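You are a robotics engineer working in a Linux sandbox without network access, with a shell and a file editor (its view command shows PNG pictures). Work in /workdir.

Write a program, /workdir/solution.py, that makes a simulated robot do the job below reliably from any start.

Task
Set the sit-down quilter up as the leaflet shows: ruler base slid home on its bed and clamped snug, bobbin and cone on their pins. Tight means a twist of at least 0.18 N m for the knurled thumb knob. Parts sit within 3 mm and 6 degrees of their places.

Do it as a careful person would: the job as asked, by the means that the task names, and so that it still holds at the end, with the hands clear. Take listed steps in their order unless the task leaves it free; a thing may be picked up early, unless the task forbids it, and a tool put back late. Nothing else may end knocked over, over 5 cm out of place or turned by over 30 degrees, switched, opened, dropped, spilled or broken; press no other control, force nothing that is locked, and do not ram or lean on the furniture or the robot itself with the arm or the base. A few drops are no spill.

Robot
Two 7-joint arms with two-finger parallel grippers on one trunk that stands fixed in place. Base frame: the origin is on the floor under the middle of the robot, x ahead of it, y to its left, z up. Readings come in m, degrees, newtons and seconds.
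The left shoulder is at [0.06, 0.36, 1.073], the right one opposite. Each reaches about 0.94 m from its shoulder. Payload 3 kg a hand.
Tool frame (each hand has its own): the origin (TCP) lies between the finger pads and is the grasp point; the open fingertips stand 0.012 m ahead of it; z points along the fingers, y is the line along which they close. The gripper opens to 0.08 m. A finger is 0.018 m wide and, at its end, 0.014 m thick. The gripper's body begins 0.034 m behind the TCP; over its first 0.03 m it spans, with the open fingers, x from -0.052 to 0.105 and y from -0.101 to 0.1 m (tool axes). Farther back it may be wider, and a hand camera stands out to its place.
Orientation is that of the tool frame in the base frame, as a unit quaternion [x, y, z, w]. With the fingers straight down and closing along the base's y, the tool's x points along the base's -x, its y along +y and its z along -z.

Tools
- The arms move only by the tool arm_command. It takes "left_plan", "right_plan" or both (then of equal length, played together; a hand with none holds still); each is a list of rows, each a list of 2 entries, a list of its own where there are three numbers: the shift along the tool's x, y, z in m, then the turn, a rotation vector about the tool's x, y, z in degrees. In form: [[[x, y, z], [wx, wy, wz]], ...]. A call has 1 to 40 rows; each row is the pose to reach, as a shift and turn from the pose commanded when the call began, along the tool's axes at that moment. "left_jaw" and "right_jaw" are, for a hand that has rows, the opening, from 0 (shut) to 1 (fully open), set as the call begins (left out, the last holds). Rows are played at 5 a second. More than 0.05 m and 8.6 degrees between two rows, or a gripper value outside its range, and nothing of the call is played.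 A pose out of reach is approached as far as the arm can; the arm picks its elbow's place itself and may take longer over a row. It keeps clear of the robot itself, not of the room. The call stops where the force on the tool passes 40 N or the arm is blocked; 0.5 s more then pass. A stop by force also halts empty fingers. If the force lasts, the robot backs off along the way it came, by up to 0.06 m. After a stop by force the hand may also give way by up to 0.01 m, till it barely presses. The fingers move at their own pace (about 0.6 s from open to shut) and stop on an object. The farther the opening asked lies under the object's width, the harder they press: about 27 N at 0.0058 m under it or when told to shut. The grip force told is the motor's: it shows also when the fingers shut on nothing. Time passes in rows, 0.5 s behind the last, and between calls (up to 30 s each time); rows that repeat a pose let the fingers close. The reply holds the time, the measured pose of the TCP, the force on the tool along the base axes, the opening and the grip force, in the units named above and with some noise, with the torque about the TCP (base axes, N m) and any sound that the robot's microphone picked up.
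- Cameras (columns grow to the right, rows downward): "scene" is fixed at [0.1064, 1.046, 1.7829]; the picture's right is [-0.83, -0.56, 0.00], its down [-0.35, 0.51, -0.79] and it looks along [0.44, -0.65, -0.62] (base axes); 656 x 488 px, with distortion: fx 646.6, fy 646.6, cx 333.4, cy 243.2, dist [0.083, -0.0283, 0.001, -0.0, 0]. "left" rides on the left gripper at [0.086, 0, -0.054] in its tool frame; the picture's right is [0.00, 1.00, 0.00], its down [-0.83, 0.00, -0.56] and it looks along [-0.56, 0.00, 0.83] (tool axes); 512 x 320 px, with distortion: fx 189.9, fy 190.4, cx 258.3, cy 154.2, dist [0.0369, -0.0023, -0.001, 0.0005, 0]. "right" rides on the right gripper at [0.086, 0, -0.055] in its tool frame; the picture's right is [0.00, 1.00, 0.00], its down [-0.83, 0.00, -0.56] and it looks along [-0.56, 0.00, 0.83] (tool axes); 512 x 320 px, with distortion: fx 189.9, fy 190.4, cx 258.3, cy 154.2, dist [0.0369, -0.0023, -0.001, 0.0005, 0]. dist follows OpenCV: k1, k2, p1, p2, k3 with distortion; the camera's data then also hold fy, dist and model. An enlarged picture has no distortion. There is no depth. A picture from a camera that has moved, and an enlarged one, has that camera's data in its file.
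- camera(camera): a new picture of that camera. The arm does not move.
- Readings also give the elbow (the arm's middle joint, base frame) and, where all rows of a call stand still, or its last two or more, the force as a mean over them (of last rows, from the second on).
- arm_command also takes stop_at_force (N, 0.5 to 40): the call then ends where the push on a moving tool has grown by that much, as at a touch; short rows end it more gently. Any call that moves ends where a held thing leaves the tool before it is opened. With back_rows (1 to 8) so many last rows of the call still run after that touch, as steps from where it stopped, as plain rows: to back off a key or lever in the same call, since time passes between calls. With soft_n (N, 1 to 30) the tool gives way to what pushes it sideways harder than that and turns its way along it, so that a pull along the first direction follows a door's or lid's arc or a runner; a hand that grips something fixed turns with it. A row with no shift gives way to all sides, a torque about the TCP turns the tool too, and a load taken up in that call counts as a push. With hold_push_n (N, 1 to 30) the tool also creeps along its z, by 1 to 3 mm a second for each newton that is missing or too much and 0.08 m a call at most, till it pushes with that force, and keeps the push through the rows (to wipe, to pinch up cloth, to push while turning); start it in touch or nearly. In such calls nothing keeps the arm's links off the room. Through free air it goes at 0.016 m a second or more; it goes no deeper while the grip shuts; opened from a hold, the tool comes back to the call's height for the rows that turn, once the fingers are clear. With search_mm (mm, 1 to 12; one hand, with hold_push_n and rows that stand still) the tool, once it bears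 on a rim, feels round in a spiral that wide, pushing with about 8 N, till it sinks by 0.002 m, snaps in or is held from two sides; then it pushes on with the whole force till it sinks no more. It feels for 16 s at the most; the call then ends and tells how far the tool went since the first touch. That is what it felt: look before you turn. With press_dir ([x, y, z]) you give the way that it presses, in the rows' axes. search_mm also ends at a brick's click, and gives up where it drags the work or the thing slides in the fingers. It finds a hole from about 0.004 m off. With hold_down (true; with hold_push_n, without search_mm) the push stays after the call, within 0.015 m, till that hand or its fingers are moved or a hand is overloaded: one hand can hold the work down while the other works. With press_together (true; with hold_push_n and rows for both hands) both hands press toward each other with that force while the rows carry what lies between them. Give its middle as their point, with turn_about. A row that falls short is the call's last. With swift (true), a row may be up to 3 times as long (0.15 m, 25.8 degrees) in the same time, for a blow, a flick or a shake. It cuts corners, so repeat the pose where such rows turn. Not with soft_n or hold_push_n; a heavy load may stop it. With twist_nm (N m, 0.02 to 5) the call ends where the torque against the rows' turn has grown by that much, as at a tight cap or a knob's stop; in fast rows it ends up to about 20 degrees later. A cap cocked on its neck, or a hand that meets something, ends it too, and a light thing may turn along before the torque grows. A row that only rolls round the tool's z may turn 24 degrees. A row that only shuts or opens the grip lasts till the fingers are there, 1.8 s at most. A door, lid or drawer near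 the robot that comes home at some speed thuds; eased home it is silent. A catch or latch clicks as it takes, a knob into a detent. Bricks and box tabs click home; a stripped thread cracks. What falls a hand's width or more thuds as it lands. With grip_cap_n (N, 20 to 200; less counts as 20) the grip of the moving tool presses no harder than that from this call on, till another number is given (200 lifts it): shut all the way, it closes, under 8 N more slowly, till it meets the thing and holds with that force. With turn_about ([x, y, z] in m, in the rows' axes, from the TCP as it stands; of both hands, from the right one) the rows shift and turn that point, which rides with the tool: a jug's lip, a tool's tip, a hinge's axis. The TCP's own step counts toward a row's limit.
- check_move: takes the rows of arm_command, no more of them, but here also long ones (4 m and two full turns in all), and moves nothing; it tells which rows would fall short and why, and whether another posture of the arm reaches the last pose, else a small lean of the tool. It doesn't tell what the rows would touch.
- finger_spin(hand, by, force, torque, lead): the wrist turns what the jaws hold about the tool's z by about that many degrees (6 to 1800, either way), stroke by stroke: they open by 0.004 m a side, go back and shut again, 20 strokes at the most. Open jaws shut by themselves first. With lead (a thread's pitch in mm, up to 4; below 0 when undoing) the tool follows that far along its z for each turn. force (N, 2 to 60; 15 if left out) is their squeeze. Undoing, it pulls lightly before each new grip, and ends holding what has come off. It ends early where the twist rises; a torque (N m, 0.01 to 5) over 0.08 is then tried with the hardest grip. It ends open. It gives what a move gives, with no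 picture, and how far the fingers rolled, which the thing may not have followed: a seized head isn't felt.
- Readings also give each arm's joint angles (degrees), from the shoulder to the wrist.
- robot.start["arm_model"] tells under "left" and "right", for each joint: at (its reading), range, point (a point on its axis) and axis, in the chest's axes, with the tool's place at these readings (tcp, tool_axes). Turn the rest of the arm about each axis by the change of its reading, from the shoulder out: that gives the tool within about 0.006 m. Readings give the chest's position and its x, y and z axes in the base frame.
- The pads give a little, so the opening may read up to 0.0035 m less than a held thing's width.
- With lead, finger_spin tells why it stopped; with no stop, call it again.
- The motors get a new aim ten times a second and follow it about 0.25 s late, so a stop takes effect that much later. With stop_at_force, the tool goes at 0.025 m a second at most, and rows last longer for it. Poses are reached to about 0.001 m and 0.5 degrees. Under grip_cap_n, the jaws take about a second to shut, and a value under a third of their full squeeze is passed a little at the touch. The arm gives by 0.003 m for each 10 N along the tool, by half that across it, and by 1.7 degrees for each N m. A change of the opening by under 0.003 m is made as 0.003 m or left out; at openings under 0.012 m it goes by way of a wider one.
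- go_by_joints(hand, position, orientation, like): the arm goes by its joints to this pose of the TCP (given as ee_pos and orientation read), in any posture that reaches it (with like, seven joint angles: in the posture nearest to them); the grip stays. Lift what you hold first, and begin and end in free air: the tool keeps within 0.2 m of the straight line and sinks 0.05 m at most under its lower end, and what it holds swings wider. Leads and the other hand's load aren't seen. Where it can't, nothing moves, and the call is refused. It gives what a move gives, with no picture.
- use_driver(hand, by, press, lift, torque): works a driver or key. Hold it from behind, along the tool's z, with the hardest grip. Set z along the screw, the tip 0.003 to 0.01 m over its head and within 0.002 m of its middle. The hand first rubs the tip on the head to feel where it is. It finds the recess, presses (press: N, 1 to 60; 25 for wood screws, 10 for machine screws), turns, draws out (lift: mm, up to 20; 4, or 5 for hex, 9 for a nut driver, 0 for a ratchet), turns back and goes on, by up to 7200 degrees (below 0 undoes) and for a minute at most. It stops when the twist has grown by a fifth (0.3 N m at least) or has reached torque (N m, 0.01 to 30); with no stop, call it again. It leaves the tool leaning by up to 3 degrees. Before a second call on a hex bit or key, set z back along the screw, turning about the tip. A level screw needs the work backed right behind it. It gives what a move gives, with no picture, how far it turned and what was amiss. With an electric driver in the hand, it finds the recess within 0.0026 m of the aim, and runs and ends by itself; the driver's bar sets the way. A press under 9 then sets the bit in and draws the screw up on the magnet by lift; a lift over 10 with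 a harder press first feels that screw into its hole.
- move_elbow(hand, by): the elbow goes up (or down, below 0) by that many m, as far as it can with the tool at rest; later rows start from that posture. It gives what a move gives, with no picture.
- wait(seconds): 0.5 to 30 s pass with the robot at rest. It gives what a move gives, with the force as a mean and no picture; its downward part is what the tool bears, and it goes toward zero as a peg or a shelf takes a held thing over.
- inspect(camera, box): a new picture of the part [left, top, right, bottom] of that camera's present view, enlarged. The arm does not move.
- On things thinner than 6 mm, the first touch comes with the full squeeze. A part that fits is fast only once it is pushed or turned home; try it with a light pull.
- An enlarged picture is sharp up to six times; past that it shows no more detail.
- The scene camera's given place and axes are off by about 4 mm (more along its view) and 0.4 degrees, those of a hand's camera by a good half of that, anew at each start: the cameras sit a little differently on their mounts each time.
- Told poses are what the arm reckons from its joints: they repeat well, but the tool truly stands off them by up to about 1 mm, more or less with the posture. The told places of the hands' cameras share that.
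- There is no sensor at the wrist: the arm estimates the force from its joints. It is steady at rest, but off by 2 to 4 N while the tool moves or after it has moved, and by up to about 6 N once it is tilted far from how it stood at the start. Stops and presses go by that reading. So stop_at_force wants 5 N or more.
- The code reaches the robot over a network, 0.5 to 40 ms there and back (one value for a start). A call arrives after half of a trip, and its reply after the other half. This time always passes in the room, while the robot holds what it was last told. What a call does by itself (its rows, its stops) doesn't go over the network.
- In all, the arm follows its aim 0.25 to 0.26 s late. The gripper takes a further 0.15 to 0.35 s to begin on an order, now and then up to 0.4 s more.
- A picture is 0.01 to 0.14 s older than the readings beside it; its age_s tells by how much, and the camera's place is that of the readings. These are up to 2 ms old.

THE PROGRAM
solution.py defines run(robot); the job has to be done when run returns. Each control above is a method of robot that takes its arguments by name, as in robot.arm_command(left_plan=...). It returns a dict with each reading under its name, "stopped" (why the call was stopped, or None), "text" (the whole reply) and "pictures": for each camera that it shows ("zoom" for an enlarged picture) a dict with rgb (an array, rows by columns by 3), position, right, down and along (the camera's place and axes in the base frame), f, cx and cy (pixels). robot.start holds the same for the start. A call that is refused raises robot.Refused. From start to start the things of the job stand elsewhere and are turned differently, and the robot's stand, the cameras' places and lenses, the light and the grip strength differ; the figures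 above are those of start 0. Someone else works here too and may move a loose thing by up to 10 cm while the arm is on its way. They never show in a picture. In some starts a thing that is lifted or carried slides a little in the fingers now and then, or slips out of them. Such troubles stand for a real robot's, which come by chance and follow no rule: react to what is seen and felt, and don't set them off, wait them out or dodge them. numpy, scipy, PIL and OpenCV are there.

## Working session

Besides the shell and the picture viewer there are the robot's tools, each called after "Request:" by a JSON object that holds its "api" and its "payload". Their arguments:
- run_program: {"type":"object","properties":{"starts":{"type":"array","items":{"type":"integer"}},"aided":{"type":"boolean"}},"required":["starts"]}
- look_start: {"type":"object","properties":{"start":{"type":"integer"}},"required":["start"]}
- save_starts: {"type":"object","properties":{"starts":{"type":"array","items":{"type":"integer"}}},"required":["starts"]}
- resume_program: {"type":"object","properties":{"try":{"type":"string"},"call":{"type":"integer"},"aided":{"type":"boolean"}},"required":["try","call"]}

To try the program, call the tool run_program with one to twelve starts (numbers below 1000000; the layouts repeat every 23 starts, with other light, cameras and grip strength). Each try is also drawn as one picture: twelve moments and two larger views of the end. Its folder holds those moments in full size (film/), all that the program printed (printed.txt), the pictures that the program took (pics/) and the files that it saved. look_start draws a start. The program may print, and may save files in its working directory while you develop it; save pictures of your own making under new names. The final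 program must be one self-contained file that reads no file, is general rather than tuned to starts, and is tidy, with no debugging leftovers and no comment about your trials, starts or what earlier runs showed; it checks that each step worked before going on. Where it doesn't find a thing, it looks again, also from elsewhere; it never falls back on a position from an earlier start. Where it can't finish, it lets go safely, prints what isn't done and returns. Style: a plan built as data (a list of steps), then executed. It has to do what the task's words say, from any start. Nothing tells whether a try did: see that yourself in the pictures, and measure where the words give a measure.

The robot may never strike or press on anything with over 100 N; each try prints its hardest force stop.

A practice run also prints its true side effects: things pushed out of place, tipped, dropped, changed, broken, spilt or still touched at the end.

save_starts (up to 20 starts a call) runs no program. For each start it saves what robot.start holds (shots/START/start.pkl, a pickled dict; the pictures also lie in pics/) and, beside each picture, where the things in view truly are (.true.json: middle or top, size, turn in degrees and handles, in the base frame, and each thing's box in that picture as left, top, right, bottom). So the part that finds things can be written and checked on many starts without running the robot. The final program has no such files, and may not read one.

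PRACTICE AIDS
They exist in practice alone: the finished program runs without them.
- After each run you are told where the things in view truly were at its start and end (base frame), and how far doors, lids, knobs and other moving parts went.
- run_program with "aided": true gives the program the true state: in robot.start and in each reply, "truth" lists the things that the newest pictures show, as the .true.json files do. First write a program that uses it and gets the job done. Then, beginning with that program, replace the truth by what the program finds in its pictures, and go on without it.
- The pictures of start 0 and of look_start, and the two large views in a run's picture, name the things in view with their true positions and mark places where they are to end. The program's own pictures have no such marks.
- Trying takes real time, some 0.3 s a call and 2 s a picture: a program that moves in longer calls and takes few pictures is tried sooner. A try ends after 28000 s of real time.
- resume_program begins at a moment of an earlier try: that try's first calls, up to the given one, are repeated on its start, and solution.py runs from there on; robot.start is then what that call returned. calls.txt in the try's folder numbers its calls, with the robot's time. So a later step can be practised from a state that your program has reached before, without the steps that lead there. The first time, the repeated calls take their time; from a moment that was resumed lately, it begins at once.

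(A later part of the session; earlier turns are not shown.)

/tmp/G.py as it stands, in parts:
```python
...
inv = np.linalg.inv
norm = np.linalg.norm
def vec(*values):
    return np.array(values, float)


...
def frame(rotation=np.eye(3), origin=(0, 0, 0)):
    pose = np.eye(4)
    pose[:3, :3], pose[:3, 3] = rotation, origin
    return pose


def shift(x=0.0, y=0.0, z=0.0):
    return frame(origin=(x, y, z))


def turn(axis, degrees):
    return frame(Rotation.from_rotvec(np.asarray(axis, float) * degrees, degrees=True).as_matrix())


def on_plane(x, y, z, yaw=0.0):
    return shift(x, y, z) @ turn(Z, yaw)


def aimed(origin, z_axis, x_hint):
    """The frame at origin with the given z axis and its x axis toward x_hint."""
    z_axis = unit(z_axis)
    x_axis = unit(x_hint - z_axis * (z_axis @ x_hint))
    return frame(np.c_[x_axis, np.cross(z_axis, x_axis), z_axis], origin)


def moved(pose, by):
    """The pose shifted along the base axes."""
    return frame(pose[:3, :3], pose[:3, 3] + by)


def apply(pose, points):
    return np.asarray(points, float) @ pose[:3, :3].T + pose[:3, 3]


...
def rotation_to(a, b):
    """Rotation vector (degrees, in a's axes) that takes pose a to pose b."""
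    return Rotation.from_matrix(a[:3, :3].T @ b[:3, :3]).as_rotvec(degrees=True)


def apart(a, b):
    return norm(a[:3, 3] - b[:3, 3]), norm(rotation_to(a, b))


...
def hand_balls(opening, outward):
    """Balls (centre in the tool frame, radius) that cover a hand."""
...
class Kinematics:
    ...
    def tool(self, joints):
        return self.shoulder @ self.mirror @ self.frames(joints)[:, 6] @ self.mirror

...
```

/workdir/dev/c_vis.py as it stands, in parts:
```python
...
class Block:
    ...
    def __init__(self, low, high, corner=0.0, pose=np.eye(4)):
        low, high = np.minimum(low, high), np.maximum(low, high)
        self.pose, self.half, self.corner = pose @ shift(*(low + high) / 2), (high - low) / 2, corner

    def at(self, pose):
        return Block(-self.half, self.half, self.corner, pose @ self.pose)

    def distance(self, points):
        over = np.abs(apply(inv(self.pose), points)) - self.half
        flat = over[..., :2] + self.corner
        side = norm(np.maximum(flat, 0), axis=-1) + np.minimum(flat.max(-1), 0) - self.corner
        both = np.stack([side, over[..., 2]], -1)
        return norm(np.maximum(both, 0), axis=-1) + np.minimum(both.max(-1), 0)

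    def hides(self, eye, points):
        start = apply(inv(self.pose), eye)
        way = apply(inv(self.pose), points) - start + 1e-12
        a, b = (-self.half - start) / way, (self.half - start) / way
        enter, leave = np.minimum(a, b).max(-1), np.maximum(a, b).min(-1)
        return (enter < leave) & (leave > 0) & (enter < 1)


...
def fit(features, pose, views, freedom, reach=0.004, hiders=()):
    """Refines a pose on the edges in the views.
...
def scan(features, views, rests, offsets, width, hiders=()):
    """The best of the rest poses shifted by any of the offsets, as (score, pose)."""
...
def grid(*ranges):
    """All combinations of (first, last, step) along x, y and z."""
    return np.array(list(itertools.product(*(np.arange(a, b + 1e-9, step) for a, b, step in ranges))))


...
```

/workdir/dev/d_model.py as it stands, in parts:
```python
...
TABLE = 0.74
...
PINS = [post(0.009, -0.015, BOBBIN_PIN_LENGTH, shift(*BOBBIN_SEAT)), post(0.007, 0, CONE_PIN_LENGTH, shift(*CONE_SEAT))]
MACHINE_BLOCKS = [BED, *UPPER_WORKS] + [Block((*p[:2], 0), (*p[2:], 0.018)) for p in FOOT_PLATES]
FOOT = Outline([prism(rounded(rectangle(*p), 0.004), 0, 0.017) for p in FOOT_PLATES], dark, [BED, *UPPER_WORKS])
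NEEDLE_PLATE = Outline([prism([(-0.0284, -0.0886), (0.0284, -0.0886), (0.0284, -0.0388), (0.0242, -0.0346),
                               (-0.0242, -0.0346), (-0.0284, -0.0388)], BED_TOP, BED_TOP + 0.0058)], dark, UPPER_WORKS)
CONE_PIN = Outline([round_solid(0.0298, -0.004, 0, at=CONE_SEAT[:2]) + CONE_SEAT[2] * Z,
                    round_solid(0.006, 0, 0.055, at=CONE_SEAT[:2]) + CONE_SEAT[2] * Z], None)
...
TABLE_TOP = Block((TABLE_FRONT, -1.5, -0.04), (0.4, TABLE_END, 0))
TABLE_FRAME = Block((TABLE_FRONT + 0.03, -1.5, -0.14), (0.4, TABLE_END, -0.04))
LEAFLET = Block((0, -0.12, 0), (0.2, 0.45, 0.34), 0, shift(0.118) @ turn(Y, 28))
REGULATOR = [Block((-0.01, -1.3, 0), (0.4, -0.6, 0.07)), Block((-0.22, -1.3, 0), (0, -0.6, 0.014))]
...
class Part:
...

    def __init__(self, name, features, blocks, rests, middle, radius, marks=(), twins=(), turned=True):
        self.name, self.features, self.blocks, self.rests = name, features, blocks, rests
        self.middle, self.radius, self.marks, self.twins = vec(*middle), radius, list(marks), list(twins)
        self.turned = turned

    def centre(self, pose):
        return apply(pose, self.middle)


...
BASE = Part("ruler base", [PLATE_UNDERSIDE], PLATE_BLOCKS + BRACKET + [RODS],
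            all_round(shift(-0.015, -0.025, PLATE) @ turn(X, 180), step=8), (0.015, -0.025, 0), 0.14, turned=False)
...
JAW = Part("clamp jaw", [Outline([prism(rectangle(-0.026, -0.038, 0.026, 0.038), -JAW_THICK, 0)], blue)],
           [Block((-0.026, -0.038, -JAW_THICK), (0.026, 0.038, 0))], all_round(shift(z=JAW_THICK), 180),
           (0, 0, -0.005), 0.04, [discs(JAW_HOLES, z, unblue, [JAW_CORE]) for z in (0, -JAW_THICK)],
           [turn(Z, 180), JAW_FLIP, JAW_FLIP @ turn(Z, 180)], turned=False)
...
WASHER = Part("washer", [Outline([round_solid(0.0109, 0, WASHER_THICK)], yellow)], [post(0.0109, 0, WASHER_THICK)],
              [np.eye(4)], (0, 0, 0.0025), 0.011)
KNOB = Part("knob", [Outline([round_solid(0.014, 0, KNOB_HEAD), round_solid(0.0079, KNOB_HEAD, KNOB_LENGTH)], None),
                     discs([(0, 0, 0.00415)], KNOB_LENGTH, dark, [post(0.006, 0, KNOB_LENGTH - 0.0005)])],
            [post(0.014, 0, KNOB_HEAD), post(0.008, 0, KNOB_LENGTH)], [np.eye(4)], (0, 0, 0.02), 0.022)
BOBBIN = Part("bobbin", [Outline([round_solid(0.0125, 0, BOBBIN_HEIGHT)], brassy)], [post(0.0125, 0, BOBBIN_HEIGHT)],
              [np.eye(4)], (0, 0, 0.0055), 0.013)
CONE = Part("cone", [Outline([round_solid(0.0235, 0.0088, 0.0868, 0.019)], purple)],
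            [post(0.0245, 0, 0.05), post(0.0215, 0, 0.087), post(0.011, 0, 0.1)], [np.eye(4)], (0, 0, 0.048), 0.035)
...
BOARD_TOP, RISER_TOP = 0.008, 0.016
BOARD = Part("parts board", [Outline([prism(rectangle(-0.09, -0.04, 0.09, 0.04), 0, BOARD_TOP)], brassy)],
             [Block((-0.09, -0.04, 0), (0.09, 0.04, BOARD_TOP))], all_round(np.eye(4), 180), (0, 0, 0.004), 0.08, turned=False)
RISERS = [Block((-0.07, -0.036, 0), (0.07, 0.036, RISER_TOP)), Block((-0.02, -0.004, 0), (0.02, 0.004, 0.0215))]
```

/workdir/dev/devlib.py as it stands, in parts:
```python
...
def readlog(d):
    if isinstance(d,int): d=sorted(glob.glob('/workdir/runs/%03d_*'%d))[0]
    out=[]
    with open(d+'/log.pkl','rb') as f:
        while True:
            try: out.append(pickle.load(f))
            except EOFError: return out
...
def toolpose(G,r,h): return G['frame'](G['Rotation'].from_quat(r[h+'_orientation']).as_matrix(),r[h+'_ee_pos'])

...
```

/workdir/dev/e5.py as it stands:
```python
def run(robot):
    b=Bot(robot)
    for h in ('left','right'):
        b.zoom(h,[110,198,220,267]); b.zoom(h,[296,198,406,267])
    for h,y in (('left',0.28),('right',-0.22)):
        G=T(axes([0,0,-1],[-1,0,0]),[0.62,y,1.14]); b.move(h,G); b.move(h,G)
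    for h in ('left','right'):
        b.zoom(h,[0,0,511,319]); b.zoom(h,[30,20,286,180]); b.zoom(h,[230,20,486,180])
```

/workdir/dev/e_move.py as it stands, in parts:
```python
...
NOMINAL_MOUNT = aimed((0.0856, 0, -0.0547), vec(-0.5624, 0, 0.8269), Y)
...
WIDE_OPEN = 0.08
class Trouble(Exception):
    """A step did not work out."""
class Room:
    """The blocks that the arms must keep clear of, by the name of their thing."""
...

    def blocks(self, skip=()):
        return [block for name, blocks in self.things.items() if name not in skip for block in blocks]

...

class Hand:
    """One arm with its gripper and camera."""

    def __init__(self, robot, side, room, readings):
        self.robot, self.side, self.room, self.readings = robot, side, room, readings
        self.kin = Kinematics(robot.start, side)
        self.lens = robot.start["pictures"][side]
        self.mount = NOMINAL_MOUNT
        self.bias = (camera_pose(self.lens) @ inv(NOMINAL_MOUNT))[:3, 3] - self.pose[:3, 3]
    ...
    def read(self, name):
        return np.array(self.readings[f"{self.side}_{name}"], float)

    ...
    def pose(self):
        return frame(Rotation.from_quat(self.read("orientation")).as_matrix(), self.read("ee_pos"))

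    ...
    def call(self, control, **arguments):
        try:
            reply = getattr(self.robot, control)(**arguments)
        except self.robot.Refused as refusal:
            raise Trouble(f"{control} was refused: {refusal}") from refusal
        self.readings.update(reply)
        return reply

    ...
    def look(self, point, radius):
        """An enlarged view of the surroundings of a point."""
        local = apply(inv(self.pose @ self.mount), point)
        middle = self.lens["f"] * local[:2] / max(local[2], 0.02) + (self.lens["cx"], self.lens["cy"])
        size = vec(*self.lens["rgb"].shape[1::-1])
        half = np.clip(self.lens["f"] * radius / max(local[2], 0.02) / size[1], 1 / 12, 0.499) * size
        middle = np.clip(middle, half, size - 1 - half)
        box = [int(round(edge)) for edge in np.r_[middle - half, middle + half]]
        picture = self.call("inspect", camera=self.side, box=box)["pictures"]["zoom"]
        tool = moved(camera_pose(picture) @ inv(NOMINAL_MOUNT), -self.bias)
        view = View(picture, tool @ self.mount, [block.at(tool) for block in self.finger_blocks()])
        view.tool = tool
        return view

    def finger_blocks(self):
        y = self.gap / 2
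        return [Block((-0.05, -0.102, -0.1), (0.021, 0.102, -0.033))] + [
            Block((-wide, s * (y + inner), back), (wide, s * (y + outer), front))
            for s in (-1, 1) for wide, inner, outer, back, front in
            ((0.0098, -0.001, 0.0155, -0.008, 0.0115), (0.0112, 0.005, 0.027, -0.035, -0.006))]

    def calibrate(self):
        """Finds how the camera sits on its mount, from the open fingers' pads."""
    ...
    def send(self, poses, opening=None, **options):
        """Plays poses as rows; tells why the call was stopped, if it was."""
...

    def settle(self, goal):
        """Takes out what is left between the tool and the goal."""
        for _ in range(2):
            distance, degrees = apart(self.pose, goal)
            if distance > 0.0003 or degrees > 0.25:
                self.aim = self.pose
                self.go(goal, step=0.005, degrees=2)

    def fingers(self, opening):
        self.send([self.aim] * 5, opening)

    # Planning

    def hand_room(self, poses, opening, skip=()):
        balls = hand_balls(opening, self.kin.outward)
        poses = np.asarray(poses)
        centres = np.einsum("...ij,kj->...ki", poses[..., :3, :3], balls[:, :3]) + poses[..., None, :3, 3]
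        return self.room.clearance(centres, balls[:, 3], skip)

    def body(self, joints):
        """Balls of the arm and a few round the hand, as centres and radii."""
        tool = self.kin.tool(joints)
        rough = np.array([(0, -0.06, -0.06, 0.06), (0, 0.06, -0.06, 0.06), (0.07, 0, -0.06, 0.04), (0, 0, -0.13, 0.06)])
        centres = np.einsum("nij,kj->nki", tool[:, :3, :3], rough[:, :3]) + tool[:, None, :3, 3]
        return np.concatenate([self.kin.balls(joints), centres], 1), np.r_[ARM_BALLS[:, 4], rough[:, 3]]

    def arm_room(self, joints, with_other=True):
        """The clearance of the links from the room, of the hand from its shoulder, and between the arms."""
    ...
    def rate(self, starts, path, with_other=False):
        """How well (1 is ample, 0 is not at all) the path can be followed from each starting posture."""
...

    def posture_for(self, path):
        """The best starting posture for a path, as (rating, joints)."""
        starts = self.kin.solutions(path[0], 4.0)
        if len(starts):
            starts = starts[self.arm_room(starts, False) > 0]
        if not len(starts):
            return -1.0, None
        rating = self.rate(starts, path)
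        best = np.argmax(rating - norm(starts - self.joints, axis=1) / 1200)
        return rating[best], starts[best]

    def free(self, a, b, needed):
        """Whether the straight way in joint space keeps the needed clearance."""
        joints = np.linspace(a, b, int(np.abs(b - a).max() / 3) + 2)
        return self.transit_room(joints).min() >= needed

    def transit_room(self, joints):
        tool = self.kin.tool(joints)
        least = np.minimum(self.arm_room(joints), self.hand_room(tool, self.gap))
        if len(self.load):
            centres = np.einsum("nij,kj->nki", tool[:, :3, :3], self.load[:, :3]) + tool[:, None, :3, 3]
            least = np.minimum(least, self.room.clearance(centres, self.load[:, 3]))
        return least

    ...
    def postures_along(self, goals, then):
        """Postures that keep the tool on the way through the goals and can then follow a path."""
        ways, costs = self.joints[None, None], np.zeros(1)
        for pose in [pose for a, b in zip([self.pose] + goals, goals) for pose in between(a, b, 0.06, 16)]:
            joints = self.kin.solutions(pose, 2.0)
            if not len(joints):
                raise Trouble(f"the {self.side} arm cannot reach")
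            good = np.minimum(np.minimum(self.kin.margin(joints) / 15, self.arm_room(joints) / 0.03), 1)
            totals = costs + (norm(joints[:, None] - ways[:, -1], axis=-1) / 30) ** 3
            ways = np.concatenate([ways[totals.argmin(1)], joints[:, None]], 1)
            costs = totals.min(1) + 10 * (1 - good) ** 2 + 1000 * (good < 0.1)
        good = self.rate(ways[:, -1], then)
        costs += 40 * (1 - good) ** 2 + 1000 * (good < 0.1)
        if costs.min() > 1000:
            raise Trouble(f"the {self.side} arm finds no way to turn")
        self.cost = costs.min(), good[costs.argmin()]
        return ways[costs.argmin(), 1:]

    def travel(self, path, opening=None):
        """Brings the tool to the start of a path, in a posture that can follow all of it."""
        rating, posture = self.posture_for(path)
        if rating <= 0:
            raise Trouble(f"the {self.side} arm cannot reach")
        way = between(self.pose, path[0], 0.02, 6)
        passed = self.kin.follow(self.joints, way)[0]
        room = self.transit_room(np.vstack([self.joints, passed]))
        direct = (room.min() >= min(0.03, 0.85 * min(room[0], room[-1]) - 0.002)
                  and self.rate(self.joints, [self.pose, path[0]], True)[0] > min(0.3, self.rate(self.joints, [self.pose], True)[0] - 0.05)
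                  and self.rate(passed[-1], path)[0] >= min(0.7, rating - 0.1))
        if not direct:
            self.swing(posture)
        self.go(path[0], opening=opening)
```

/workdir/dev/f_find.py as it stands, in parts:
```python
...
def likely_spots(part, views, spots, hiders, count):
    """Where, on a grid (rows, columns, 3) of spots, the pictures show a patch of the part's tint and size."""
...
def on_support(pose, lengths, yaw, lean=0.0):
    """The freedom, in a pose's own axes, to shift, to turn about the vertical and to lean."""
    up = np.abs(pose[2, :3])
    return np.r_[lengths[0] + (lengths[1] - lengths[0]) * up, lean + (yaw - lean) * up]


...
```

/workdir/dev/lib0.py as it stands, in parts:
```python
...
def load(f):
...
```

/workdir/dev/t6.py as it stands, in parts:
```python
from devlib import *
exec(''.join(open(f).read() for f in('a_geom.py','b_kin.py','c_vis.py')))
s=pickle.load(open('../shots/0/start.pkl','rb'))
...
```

```bash
cd /workdir/dev && cat > t28.py <<'E'
from g import *
L=D.readlog(int(sys.argv[1])); h='left'
prev=D.toolpose(G,L[0][2],h); aim=prev
for i,(n,k,r) in enumerate(L[1:],1):
    if n=='inspect': continue
    P=D.toolpose(G,r,h)
    if n=='arm_command' and h+'_plan' in k:
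        d,w=k[h+'_plan'][-1]; aim2=aim@shift(*d)@turn(w,1)
        print(i,len(k[h+'_plan']),'cmd',np.round((aim2[:3,3]-aim[:3,3])*1e3,1),np.round(aim[:3,:3]@w,2),'moved',np.round((P[:3,3]-prev[:3,3])*1e3,1),np.round(prev[:3,:3]@rotation_to(prev,P),2),'err',np.round((P[:3,3]-aim2[:3,3])*1e3,1),np.round(aim2[:3,:3]@rotation_to(aim2,P),2))
        aim=aim2
    elif n=='go_by_joints':
        aim=frame(Rotation.from_quat(k['orientation']).as_matrix(),k['position']); print(i,'goj err',np.round((P[:3,3]-aim[:3,3])*1e3,1),np.round(aim[:3,:3]@rotation_to(aim,P),2))
    prev=P
E
python3 t28.py 10
```

```text
3 18 cmd [ 294.9  238.1 -251. ] [-0.    0.   -8.26] moved [ 295.   238.  -250.8] [ 0.   -0.34 -8.15] err [ 0.1 -0.1  0.2] [-0.02 -0.34  0.11]
4 5 cmd [ -0.  -0. -80.] [-0. -0.  0.] moved [  0.   -0.2 -80.7] [0.02 0.23 0.01] err [ 0.1 -0.3 -0.5] [-0.01 -0.11  0.12]
5 3 cmd [-0.1  0.3  0.5] [ 0.01  0.11 -0.12] moved [-0.1  0.   1.1] [0. 0. 0.] err [ 0.1 -0.6  0.1] [-0.02 -0.23  0.24]
6 3 cmd [-0.   0.3 -0.6] [ 0.01  0.11 -0.12] moved [-0.6  0.8 -1.1] [ 0.   -0.   -0.47] err [-0.5 -0.1 -0.4] [-0.03 -0.34 -0.1 ]
7 5 cmd [ 0. -0.  0.] [0. 0. 0.] moved [0.  0.  0.1] [0. 0. 0.] err [-0.5 -0.1 -0.3] [-0.03 -0.34 -0.1 ]
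8 5 cmd [ 0. -0.  0.] [0. 0. 0.] moved [0. 0. 0.] [0. 0. 0.] err [-0.5 -0.1 -0.3] [-0.03 -0.34 -0.1 ]
9 7 cmd [ 0.2 -0.  40. ] [-0. -0.  0.] moved [ 0.1  0.  40.2] [0.37 0.32 0.  ] err [-0.5 -0.1 -0.1] [ 0.34 -0.03 -0.1 ]
12 16 cmd [-181.5   23.1    0.7] [ 0.21 -0.02 53.16] moved [-180.9   22.8    0.6] [-0.1  -0.01 53.02] err [ 0.1 -0.4 -0.2] [-0.04  0.13 -0.25]
13 7 cmd [ -0.2   0.  -39.5] [ 0. -0. -0.] moved [ -0.5   0.  -38.5] [-0.29 -0.49  0.26] err [-0.2 -0.4  0.8] [-0.33 -0.36  0.01]
14 5 cmd [0. 0. 0.] [0. 0. 0.] moved [ 0.1  0.2 -1. ] [ 0.38  0.28 -0.  ] err [-0.1 -0.2 -0.2] [ 0.05 -0.08  0.01]
15 8 cmd [  0.6  -0.  159.5] [ 0.  0. -0.] moved [  0.1   0.2 159.9] [0. 0. 0.] err [-0.7  0.1  0.2] [ 0.05 -0.08  0.01]
17 goj err [-0.1  0.  -0.2] [ 0.05 -0.06  0.21]
18 goj err [ 0.3 -0.   0.1] [-0.03  0.14  0.16]
19 goj err [-0.4 -0.5 -0.3] [-0.08 -0.04  0.26]
20 goj err [0.2 0.1 0.1] [-0.21 -0.09 -0.22]
21 3 cmd [-0.2 -0.1 -0.1] [0.21 0.09 0.22] moved [0.1 0.  0.1] [0.34 0.39 0.66] err [0.5 0.1 0.2] [-0.09  0.21  0.23]
22 3 cmd [-0.3 -0.1 -0.2] [-0.12 -0.3  -0.44] moved [-0.8 -0.8 -0.1] [-0.13 -0.74 -0.59] err [ 0.1 -0.6  0.3] [-0.09 -0.23  0.08]
23 3 cmd [ 0.5  0.7 -0.1] [0.01 0.44 0.14] moved [0.1 1.5 0. ] [ 0.13  0.74 -0.07] err [-0.3  0.2  0.4] [ 0.03  0.07 -0.13]
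25 7 cmd [31.9 31.8 -0.1] [ 0.  0. -0.] moved [31.7 31.8 -0.4] [0. 0. 0.] err [-0.5  0.2  0. ] [ 0.03  0.07 -0.13]
26 3 cmd [ 0.5 -0.8  0.3] [-0.12 -0.3   0.22] moved [ 0.7 -1.   0. ] [-0.17 -0.19  0.41] err [-0.3 -0.  -0.3] [-0.01  0.17  0.05]
27 3 cmd [-0.2  0.2  0.3] [ 0.04 -0.1  -0.19] moved [-0.1  0.   0. ] [0. 0. 0.] err [-0.2 -0.3 -0.6] [-0.05  0.27  0.24]
29 5 cmd [-0.  0.  0.] [0. 0. 0.] moved [0.2 0.  0.4] [ 0.12 -0.14 -0.22] err [ 0.  -0.3 -0.2] [0.07 0.14 0.02]
30 5 cmd [-0.  0.  0.] [0. 0. 0.] moved [0. 0. 0.] [0. 0. 0.] err [ 0.  -0.3 -0.2] [0.07 0.14 0.02]
32 9 cmd [-0.1 -0.  50. ] [-0. -0. -0.] moved [-0.9  0.4 50.2] [-0.26  0.02 -0.11] err [-0.7  0.1 -0. ] [-0.19  0.16 -0.09]
```

```bash
cd /workdir/dev && python3 - <<'E'
s=open('c_vis.py').read()
s=s.replace('''        enter, leave = np.minimum(a, b).max(-1), np.maximum(a, b).min(-1)
        return (enter < leave) & (leave > 0) & (enter < 1)
''','''        enter, leave = np.minimum(a, b).max(-1), np.maximum(a, b).min(-1)
        return (np.minimum(leave, 1) - np.maximum(enter, 0)) * norm(way, axis=-1) > 0.0002
''')
s=s.replace('''        self.pose, self.half, self.corner = pose @ shift(*(low + high) / 2), (high - low) / 2, corner
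''','''        self.pose, self.half, self.corner = pose @ shift(*(low + high) / 2), (high - low) / 2, corner
        self.top = self.pose[2, 3] + np.abs(self.pose[2, :3]) @ self.half
''')
open('c_vis.py','w').write(s)

s=open('e_move.py').read()
old=s[s.index("    def blocks(self, skip=()):"):s.index("class Hand:")]
new='''    def blocks(self, skip=(), above=0.0):
        return [block for name, blocks in self.things.items() if name not in skip
                for block in blocks if block.top > above]

    def clearance(self, centres, radii, skip=(), above=0.0):
        """The least distance of balls (..., k, 3) from the things."""
        least = np.full(centres.shape[:-2], 1.0)
        low, high = (end(centres.reshape(-1, 3), 0) for end in (np.min, np.max))
        for block in self.blocks(skip, above):
            if block.distance((low + high) / 2) - norm(high - low) / 2 < 0.1:
                least = np.minimum(least, (block.distance(centres) - radii).min(-1))
        return least

    def supports(self, spot, skip):
        """The heights of the low, flat tops at or near a spot."""
        return sorted({round(block.top, 4) for block in self.blocks(skip, TABLE - 0.001)
                       if block.top < TABLE + 0.02 and block.distance(vec(*spot[:2], block.top)) < 0.015})


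def placed(poses, balls):
    """The centres (..., k, 3) of balls that ride on each of the poses."""
    poses = np.asarray(poses)
    return np.einsum("...ij,kj->...ki", poses[..., :3, :3], balls[:, :3]) + poses[..., None, :3, 3]


'''
s=s.replace(old,new)
old=s[s.index("    def settle(self, goal):"):s.index("    def body(self")]
new='''    def settle(self, goal):
        """Takes out what is left between the tool and the goal."""
        for _ in range(4):
            miss = goal[:3, 3] - self.pose[:3, 3]
            if norm(miss) < 0.0004:
                break
            self.send([moved(self.aim, 0.6 * miss)] * 3)
        self.aim = goal

    def fingers(self, opening):
        self.send([self.aim] * 6, opening)

    # Planning

    def hand_room(self, poses, opening, skip=(), floor=0.0):
        """The hand's clearance; its fingertips may come close to what lies below the floor height."""
        balls = hand_balls(opening, self.kin.outward)
        body, tips = balls[balls[:, 2] < -0.01], balls[balls[:, 2] >= -0.01]
        return np.minimum(self.room.clearance(placed(poses, body), body[:, 3], skip),
                          self.room.clearance(placed(poses, tips), tips[:, 3], skip, floor))

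'''
s=s.replace(old,new)
s=s.replace('''        centres = np.einsum("nij,kj->nki", tool[:, :3, :3], rough[:, :3]) + tool[:, None, :3, 3]
        return np.concatenate([self.kin.balls(joints), centres], 1)''','''        return np.concatenate([self.kin.balls(joints), placed(tool, rough)], 1)''')
s=s.replace('''            centres = np.einsum("nij,kj->nki", tool[:, :3, :3], self.load[:, :3]) + tool[:, None, :3, 3]
            least = np.minimum(least, self.room.clearance(centres, self.load[:, 3]))
''','''            least = np.minimum(least, self.room.clearance(placed(tool, self.load), self.load[:, 3]))
''')
s=s.replace('''    def finger_blocks(self):''','''    def panorama(self):
        """The camera's whole view, and the two halves of what lies ahead of the fingers."""
        wide, high = self.lens["rgb"].shape[1::-1]
        return [self.picture(vec(*box) * (wide, high, wide, high))
                for box in ((0, 0, 0.998, 0.997), (0.06, 0.06, 0.56, 0.56), (0.45, 0.06, 0.95, 0.56))]

    def finger_blocks(self):''')
s=s.replace('''        box = [int(round(edge)) for edge in np.r_[middle - half, middle + half]]
        picture = self.call("inspect", camera=self.side, box=box)["pictures"]["zoom"]
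''','''        return self.picture(np.r_[middle - half, middle + half])

    def picture(self, box):
        picture = self.call("inspect", camera=self.side, box=[int(round(edge)) for edge in box])["pictures"]["zoom"]
''')
s=s.replace("        self.cost = costs.min(), good[costs.argmin()]\n","")
open('e_move.py','w').write(s)
E
grep -n "pictures" /workdir/dev/e5.py; python3 - <<'E'
import sys; sys.path.insert(0,'/workdir/dev')
import devlib as D
L=D.readlog(10)
print([(n,list(r.get('pictures',{}))) for n,k,r in L][:8])
print(open('/workdir/runs/010_start0/calls.txt').read()[:600])
E
```

```text
[('start', ['scene', 'right', 'left']), ('inspect', ['zoom']), ('inspect', ['zoom']), ('arm_command', []), ('arm_command', []), ('arm_command', []), ('arm_command', []), ('arm_command', [])]
1 0.0 s inspect
2 0.0 s inspect
3 4.6 s arm_command
4 6.1 s arm_command
5 7.2 s arm_command
6 8.3 s arm_command
7 10.2 s arm_command
8 11.7 s arm_command
9 13.6 s arm_command
10 15.1 s wait
11 15.1 s inspect
12 18.8 s arm_command
13 20.7 s arm_command
14 22.6 s arm_command
15 24.7 s arm_command
16 24.7 s inspect
17 26.4 s go_by_joints
18 27.8 s go_by_joints
19 29.2 s go_by_joints
20 30.8 s go_by_joints
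21 31.9 s arm_command
22 33.0 s arm_command
23 34.1 s arm_command
24 34.1 s inspect
25 36.0 s arm_command
26 37.1 s arm_command
27 38.2 s arm_command
28 39.7 s wait
29 41.8 s arm_command
30 43.3
```

```bash
cd /workdir/dev && cat > g_bench.py <<'E'


# ---------------------------------------------------------------- the bench: what lies where

DOWN = aimed((0, 0, 0), -Z, -X)
SURE = 0.5
# Where a camera stands and what it looks at to search the table (the machine's frame).
VANTAGES = [((-0.27, 0.02, 0.36), (-0.13, 0.02, 0)), ((-0.27, -0.42, 0.36), (-0.1, -0.42, 0)),
            ((0.04, 0.16, 0.34), (0.07, -0.04, 0)), ((0.04, -0.54, 0.34), (0.07, -0.36, 0)),
            ((-0.2, 0.26, 0.38), (-0.05, 0.26, 0)), ((-0.27, -0.16, 0.2), (-0.05, -0.14, 0)),
            ((0.11, -0.2, 0.47), (0.11, -0.18, 0))]


class Bench:
    """The two hands, the machine and the loose things as they were last seen."""

    def __init__(self, robot):
        self.room, readings = Room(), dict(robot.start)
        self.hands = self.left, self.right = [Hand(robot, side, self.room, readings) for side in ("left", "right")]
        self.left.other, self.right.other = self.right, self.left
        self.machine, self.table_front = None, None
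        self.poses, self.views = {}, []

    def note(self, part, pose):
        self.poses[part] = pose
        self.room.things[part.name] = [block.at(pose) for block in part.blocks]

    def forget(self, part):
        self.room.things.pop(part.name, None)

    def hiders(self, *skip):
        return self.room.blocks(("table", "stand", "risers", "parts board") + skip)

    def on_machine(self, pose):
        return inv(self.machine) @ pose

    def nearest_hands(self, point):
        return sorted(self.hands, key=lambda hand: norm(hand.kin.shoulder[:3, 3] - point))

    def stand_by(self, hand):
        rest = moved(DOWN, (0.45, 0.52 * hand.kin.outward, 1.14))
        if apart(hand.pose, rest)[0] > 0.05:
            hand.travel([rest])

    def face(self, hand, point, eyes):
        """Brings a hand's camera to the first of the places from where it can well look at the point."""
        options = []
        for rank, eye in enumerate(eyes):
            for roll in (0, 35, -35, 70, -70, 110, -110, 180):
                tool = aimed(eye, point - eye, -np.cross(point - eye, X + Z * 0.3) * -1) @ turn(Z, roll) @ inv(NOMINAL_MOUNT)
                options.append(([tool], 0.05 * rank + abs(roll) / 900))
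        value, path = hand.best_path(options, hand.gap, ample=0.04, with_other=True)
        if value > 0.2:
            hand.travel(path)
        return value > 0.2

    def find_machine(self):
        """Looks down on the table from both sides and finds the machine and the table's edge."""
        for x, middle in ((0.62, 0.03), (0.68, 0.2), (0.68, -0.15)):
            for hand in self.nearest_hands(vec(0, middle * 10, 1)):
                hand.travel([moved(DOWN, (x, middle + 0.25 * hand.kin.outward, 1.14))], WIDE_OPEN)
                if hand.mount is NOMINAL_MOUNT:
                    hand.calibrate()
            self.views = self.left.panorama() + self.right.panorama()
            rests = [on_plane(x + 0.18, middle + 0.12, TABLE, yaw) for yaw in range(-12, 13, 3)]
            _, pose = scan([FOOT, NEEDLE_PLATE], self.views[::3], rests,
                           grid((-0.15, 0.15, 0.008), (-0.28, 0.25, 0.008), (0, 0, 1)), 0.006)
            pose, share = fit([FOOT, NEEDLE_PLATE, CONE_PIN], pose, self.views, on_support(pose, (0.02, 0), 4), 0.008)
            if share > 0.45:
                self.place_machine(pose)
                return
        raise Trouble("the machine is not in sight")

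    def place_machine(self, pose):
        self.machine = pose
        self.room.things["machine"] = [block.at(pose) for block in MACHINE_BLOCKS]
        self.room.things["pins"] = [block.at(pose) for block in PINS]
        self.room.things["table"] = [block.at(pose) for block in (TABLE_TOP, TABLE_FRAME)]
        self.room.things["furnishings"] = [block.at(pose) for block in (LEAFLET, *REGULATOR)]

    def match(self, part, views, spot):
        heights = [TABLE] if part in (BASE, BOARD) else self.room.supports(spot, (part.name, *(p.name for p in LOOSE)))
        return match(part, views, spot, heights, self.hiders(part.name))

    def search(self, part, views, hand=None):
        """Notes the part where the views show it; a hand's camera, if given, enlarges each likely spot."""
        xs, ys = np.meshgrid(np.arange(-0.26, 0.17, 0.004), np.arange(-0.6, 0.44, 0.004))
        spots = apply(self.machine, np.stack([xs, ys, 0 * xs + 0.006 + part.centre(part.rests[0])[2]], -1))
        likely = likely_spots(part, views, spots, self.hiders(part.name), 5)
        if part is BASE:
            likely = list(spots[-35:60:-35, 35:-20:30].reshape(-1, 3))
        if part is KNOB and BOARD in self.poses:
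            likely = [apply(self.poses[BOARD], (x, 0, 0.028)) for x in (-0.0685, 0.0685)] + likely
        for spot in likely:
            certainty, pose = self.match(part, views, spot)
            if hand and certainty < part.sure and part.radius < 0.05:
                certainty, pose = self.match(part, [hand.look(spot, 3 * part.radius)], spot)
            if certainty >= part.sure:
                self.note(part, pose)
                return True
        return False

    def find(self, part):
        """Looks for a part from one vantage after another, those near its last place first."""
        self.forget(part)
        vantages = [apply(self.machine, pair) for pair in VANTAGES]
        if part in self.poses:
            vantages.sort(key=lambda pair: norm(pair[1] - self.poses[part][:3, 3]))
        for eye, point in vantages:
            eyes = [eye + offset for offset in (0 * X, 0.05 * Z, -0.05 * X, 0.1 * Z - 0.08 * X)]
            for hand in self.nearest_hands(eye):
                self.stand_by(hand.other)
                if self.face(hand, point, eyes):
                    if self.search(part, [hand.look(point, 1), hand.look(point, 0.15)], hand):
                        return
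                    break
        raise Trouble(f"the {part.name} is not to be seen")

    def take_stock(self):
        """Finds the machine and every loose thing."""
        self.find_machine()
        missing = [part for part in (JAW, BOARD, BASE, CONE, WASHER, KNOB, BOBBIN) if not self.stock(part)]
        for part in missing:
            self.find(part)

    def stock(self, part):
        found = self.search(part, self.views)
        if found and part is BOARD:
            self.room.things["risers"] = [block.at(self.poses[BOARD]) for block in RISERS]
        return found
E
python3 - <<'E'
import re
p='/workdir/dev/'
s=open(p+'d_model.py').read()
s=s.replace("marks=(), twins=(), turned=True):","marks=(), twins=(), turned=True, sure=0.55):").replace("self.turned = turned","self.turned, self.sure = turned, sure")
s=s.replace("(0, 0, 0.004), 0.08, turned=False)","(0, 0, 0.004), 0.08,\n             turned=False, sure=0.28)")
s=s.replace("[np.eye(4)], (0, 0, 0.02), 0.022)","[np.eye(4)], (0, 0, 0.02), 0.022, sure=0.45)")
s+="LOOSE = [BASE, JAW, WASHER, KNOB, BOBBIN, CONE]\n"
open(p+'d_model.py','w').write(s)
s=open(p+'e_move.py').read()
s=s.replace('''    def free(self, a, b, needed):''','''    def best_path(self, options, opening, skip=(), floor=0.0, ample=0.012, with_other=False):
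        """Of some (path, cost), the one that leaves most room to hand and arm, as (value, path)."""
        rooms = self.hand_room([along(path) for path, _ in options], opening, skip, floor).min(1)
        bounds = np.minimum(rooms / ample, 1) - [cost for _, cost in options] - (rooms < 0.2 * ample)
        best = -1.0, None
        for index in np.argsort(-bounds)[:24]:
            if bounds[index] < max(best[0] + 0.05, -0.5):
                break
            path, cost = options[index]
            rating = self.posture_for(path, with_other)[0]
            if rating > 0.15 and min(bounds[index], rating - cost) > best[0]:
                best = min(bounds[index], rating - cost), path
        return best

    def free(self, a, b, needed):''')
s=s.replace('''    def posture_for(self, path):''','''    def posture_for(self, path, with_other=False):''')
s=s.replace('''            starts = starts[self.arm_room(starts, False) > 0]''','''            starts = starts[self.arm_room(starts, with_other) > 0]''')
s=s.replace('''        rating = self.rate(starts, path)
''','''        rating = self.rate(starts, path, with_other)
''')
s=s.replace("rating, posture = self.posture_for(path)\n","rating, posture = self.posture_for(path, True)\n")
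s=s.replace('''def placed(poses, balls):''','''def along(path):
    """The poses of a path, and two more between each pair of them."""
    return [path[0]] + [moved(a @ turn(rotation_to(a, b), k), k * (b[:3, 3] - a[:3, 3]))
                        for a, b in zip(path, path[1:]) for k in (1 / 3, 2 / 3, 1)]


def placed(poses, balls):''')
open(p+'e_move.py','w').write(s)
s=open(p+'g_bench.py').read()
s=s.replace("aimed(eye, point - eye, -np.cross(point - eye, X + Z * 0.3) * -1)","aimed(eye, point - eye, np.cross(X + Z, point - eye))")
open(p+'g_bench.py','w').write(s)
E
cat > t29.py <<'E'
from g import *
cam=DOWN@NOMINAL_MOUNT; print(cam[:3,:3].T, np.cross(X+Z,cam[:3,2]))
E
python3 t29.py
```

```text
[[ 0.      1.      0.    ]
 [ 0.8269  0.      0.5624]
 [ 0.5624  0.     -0.8269]] [-0.      1.3893  0.    ]
```

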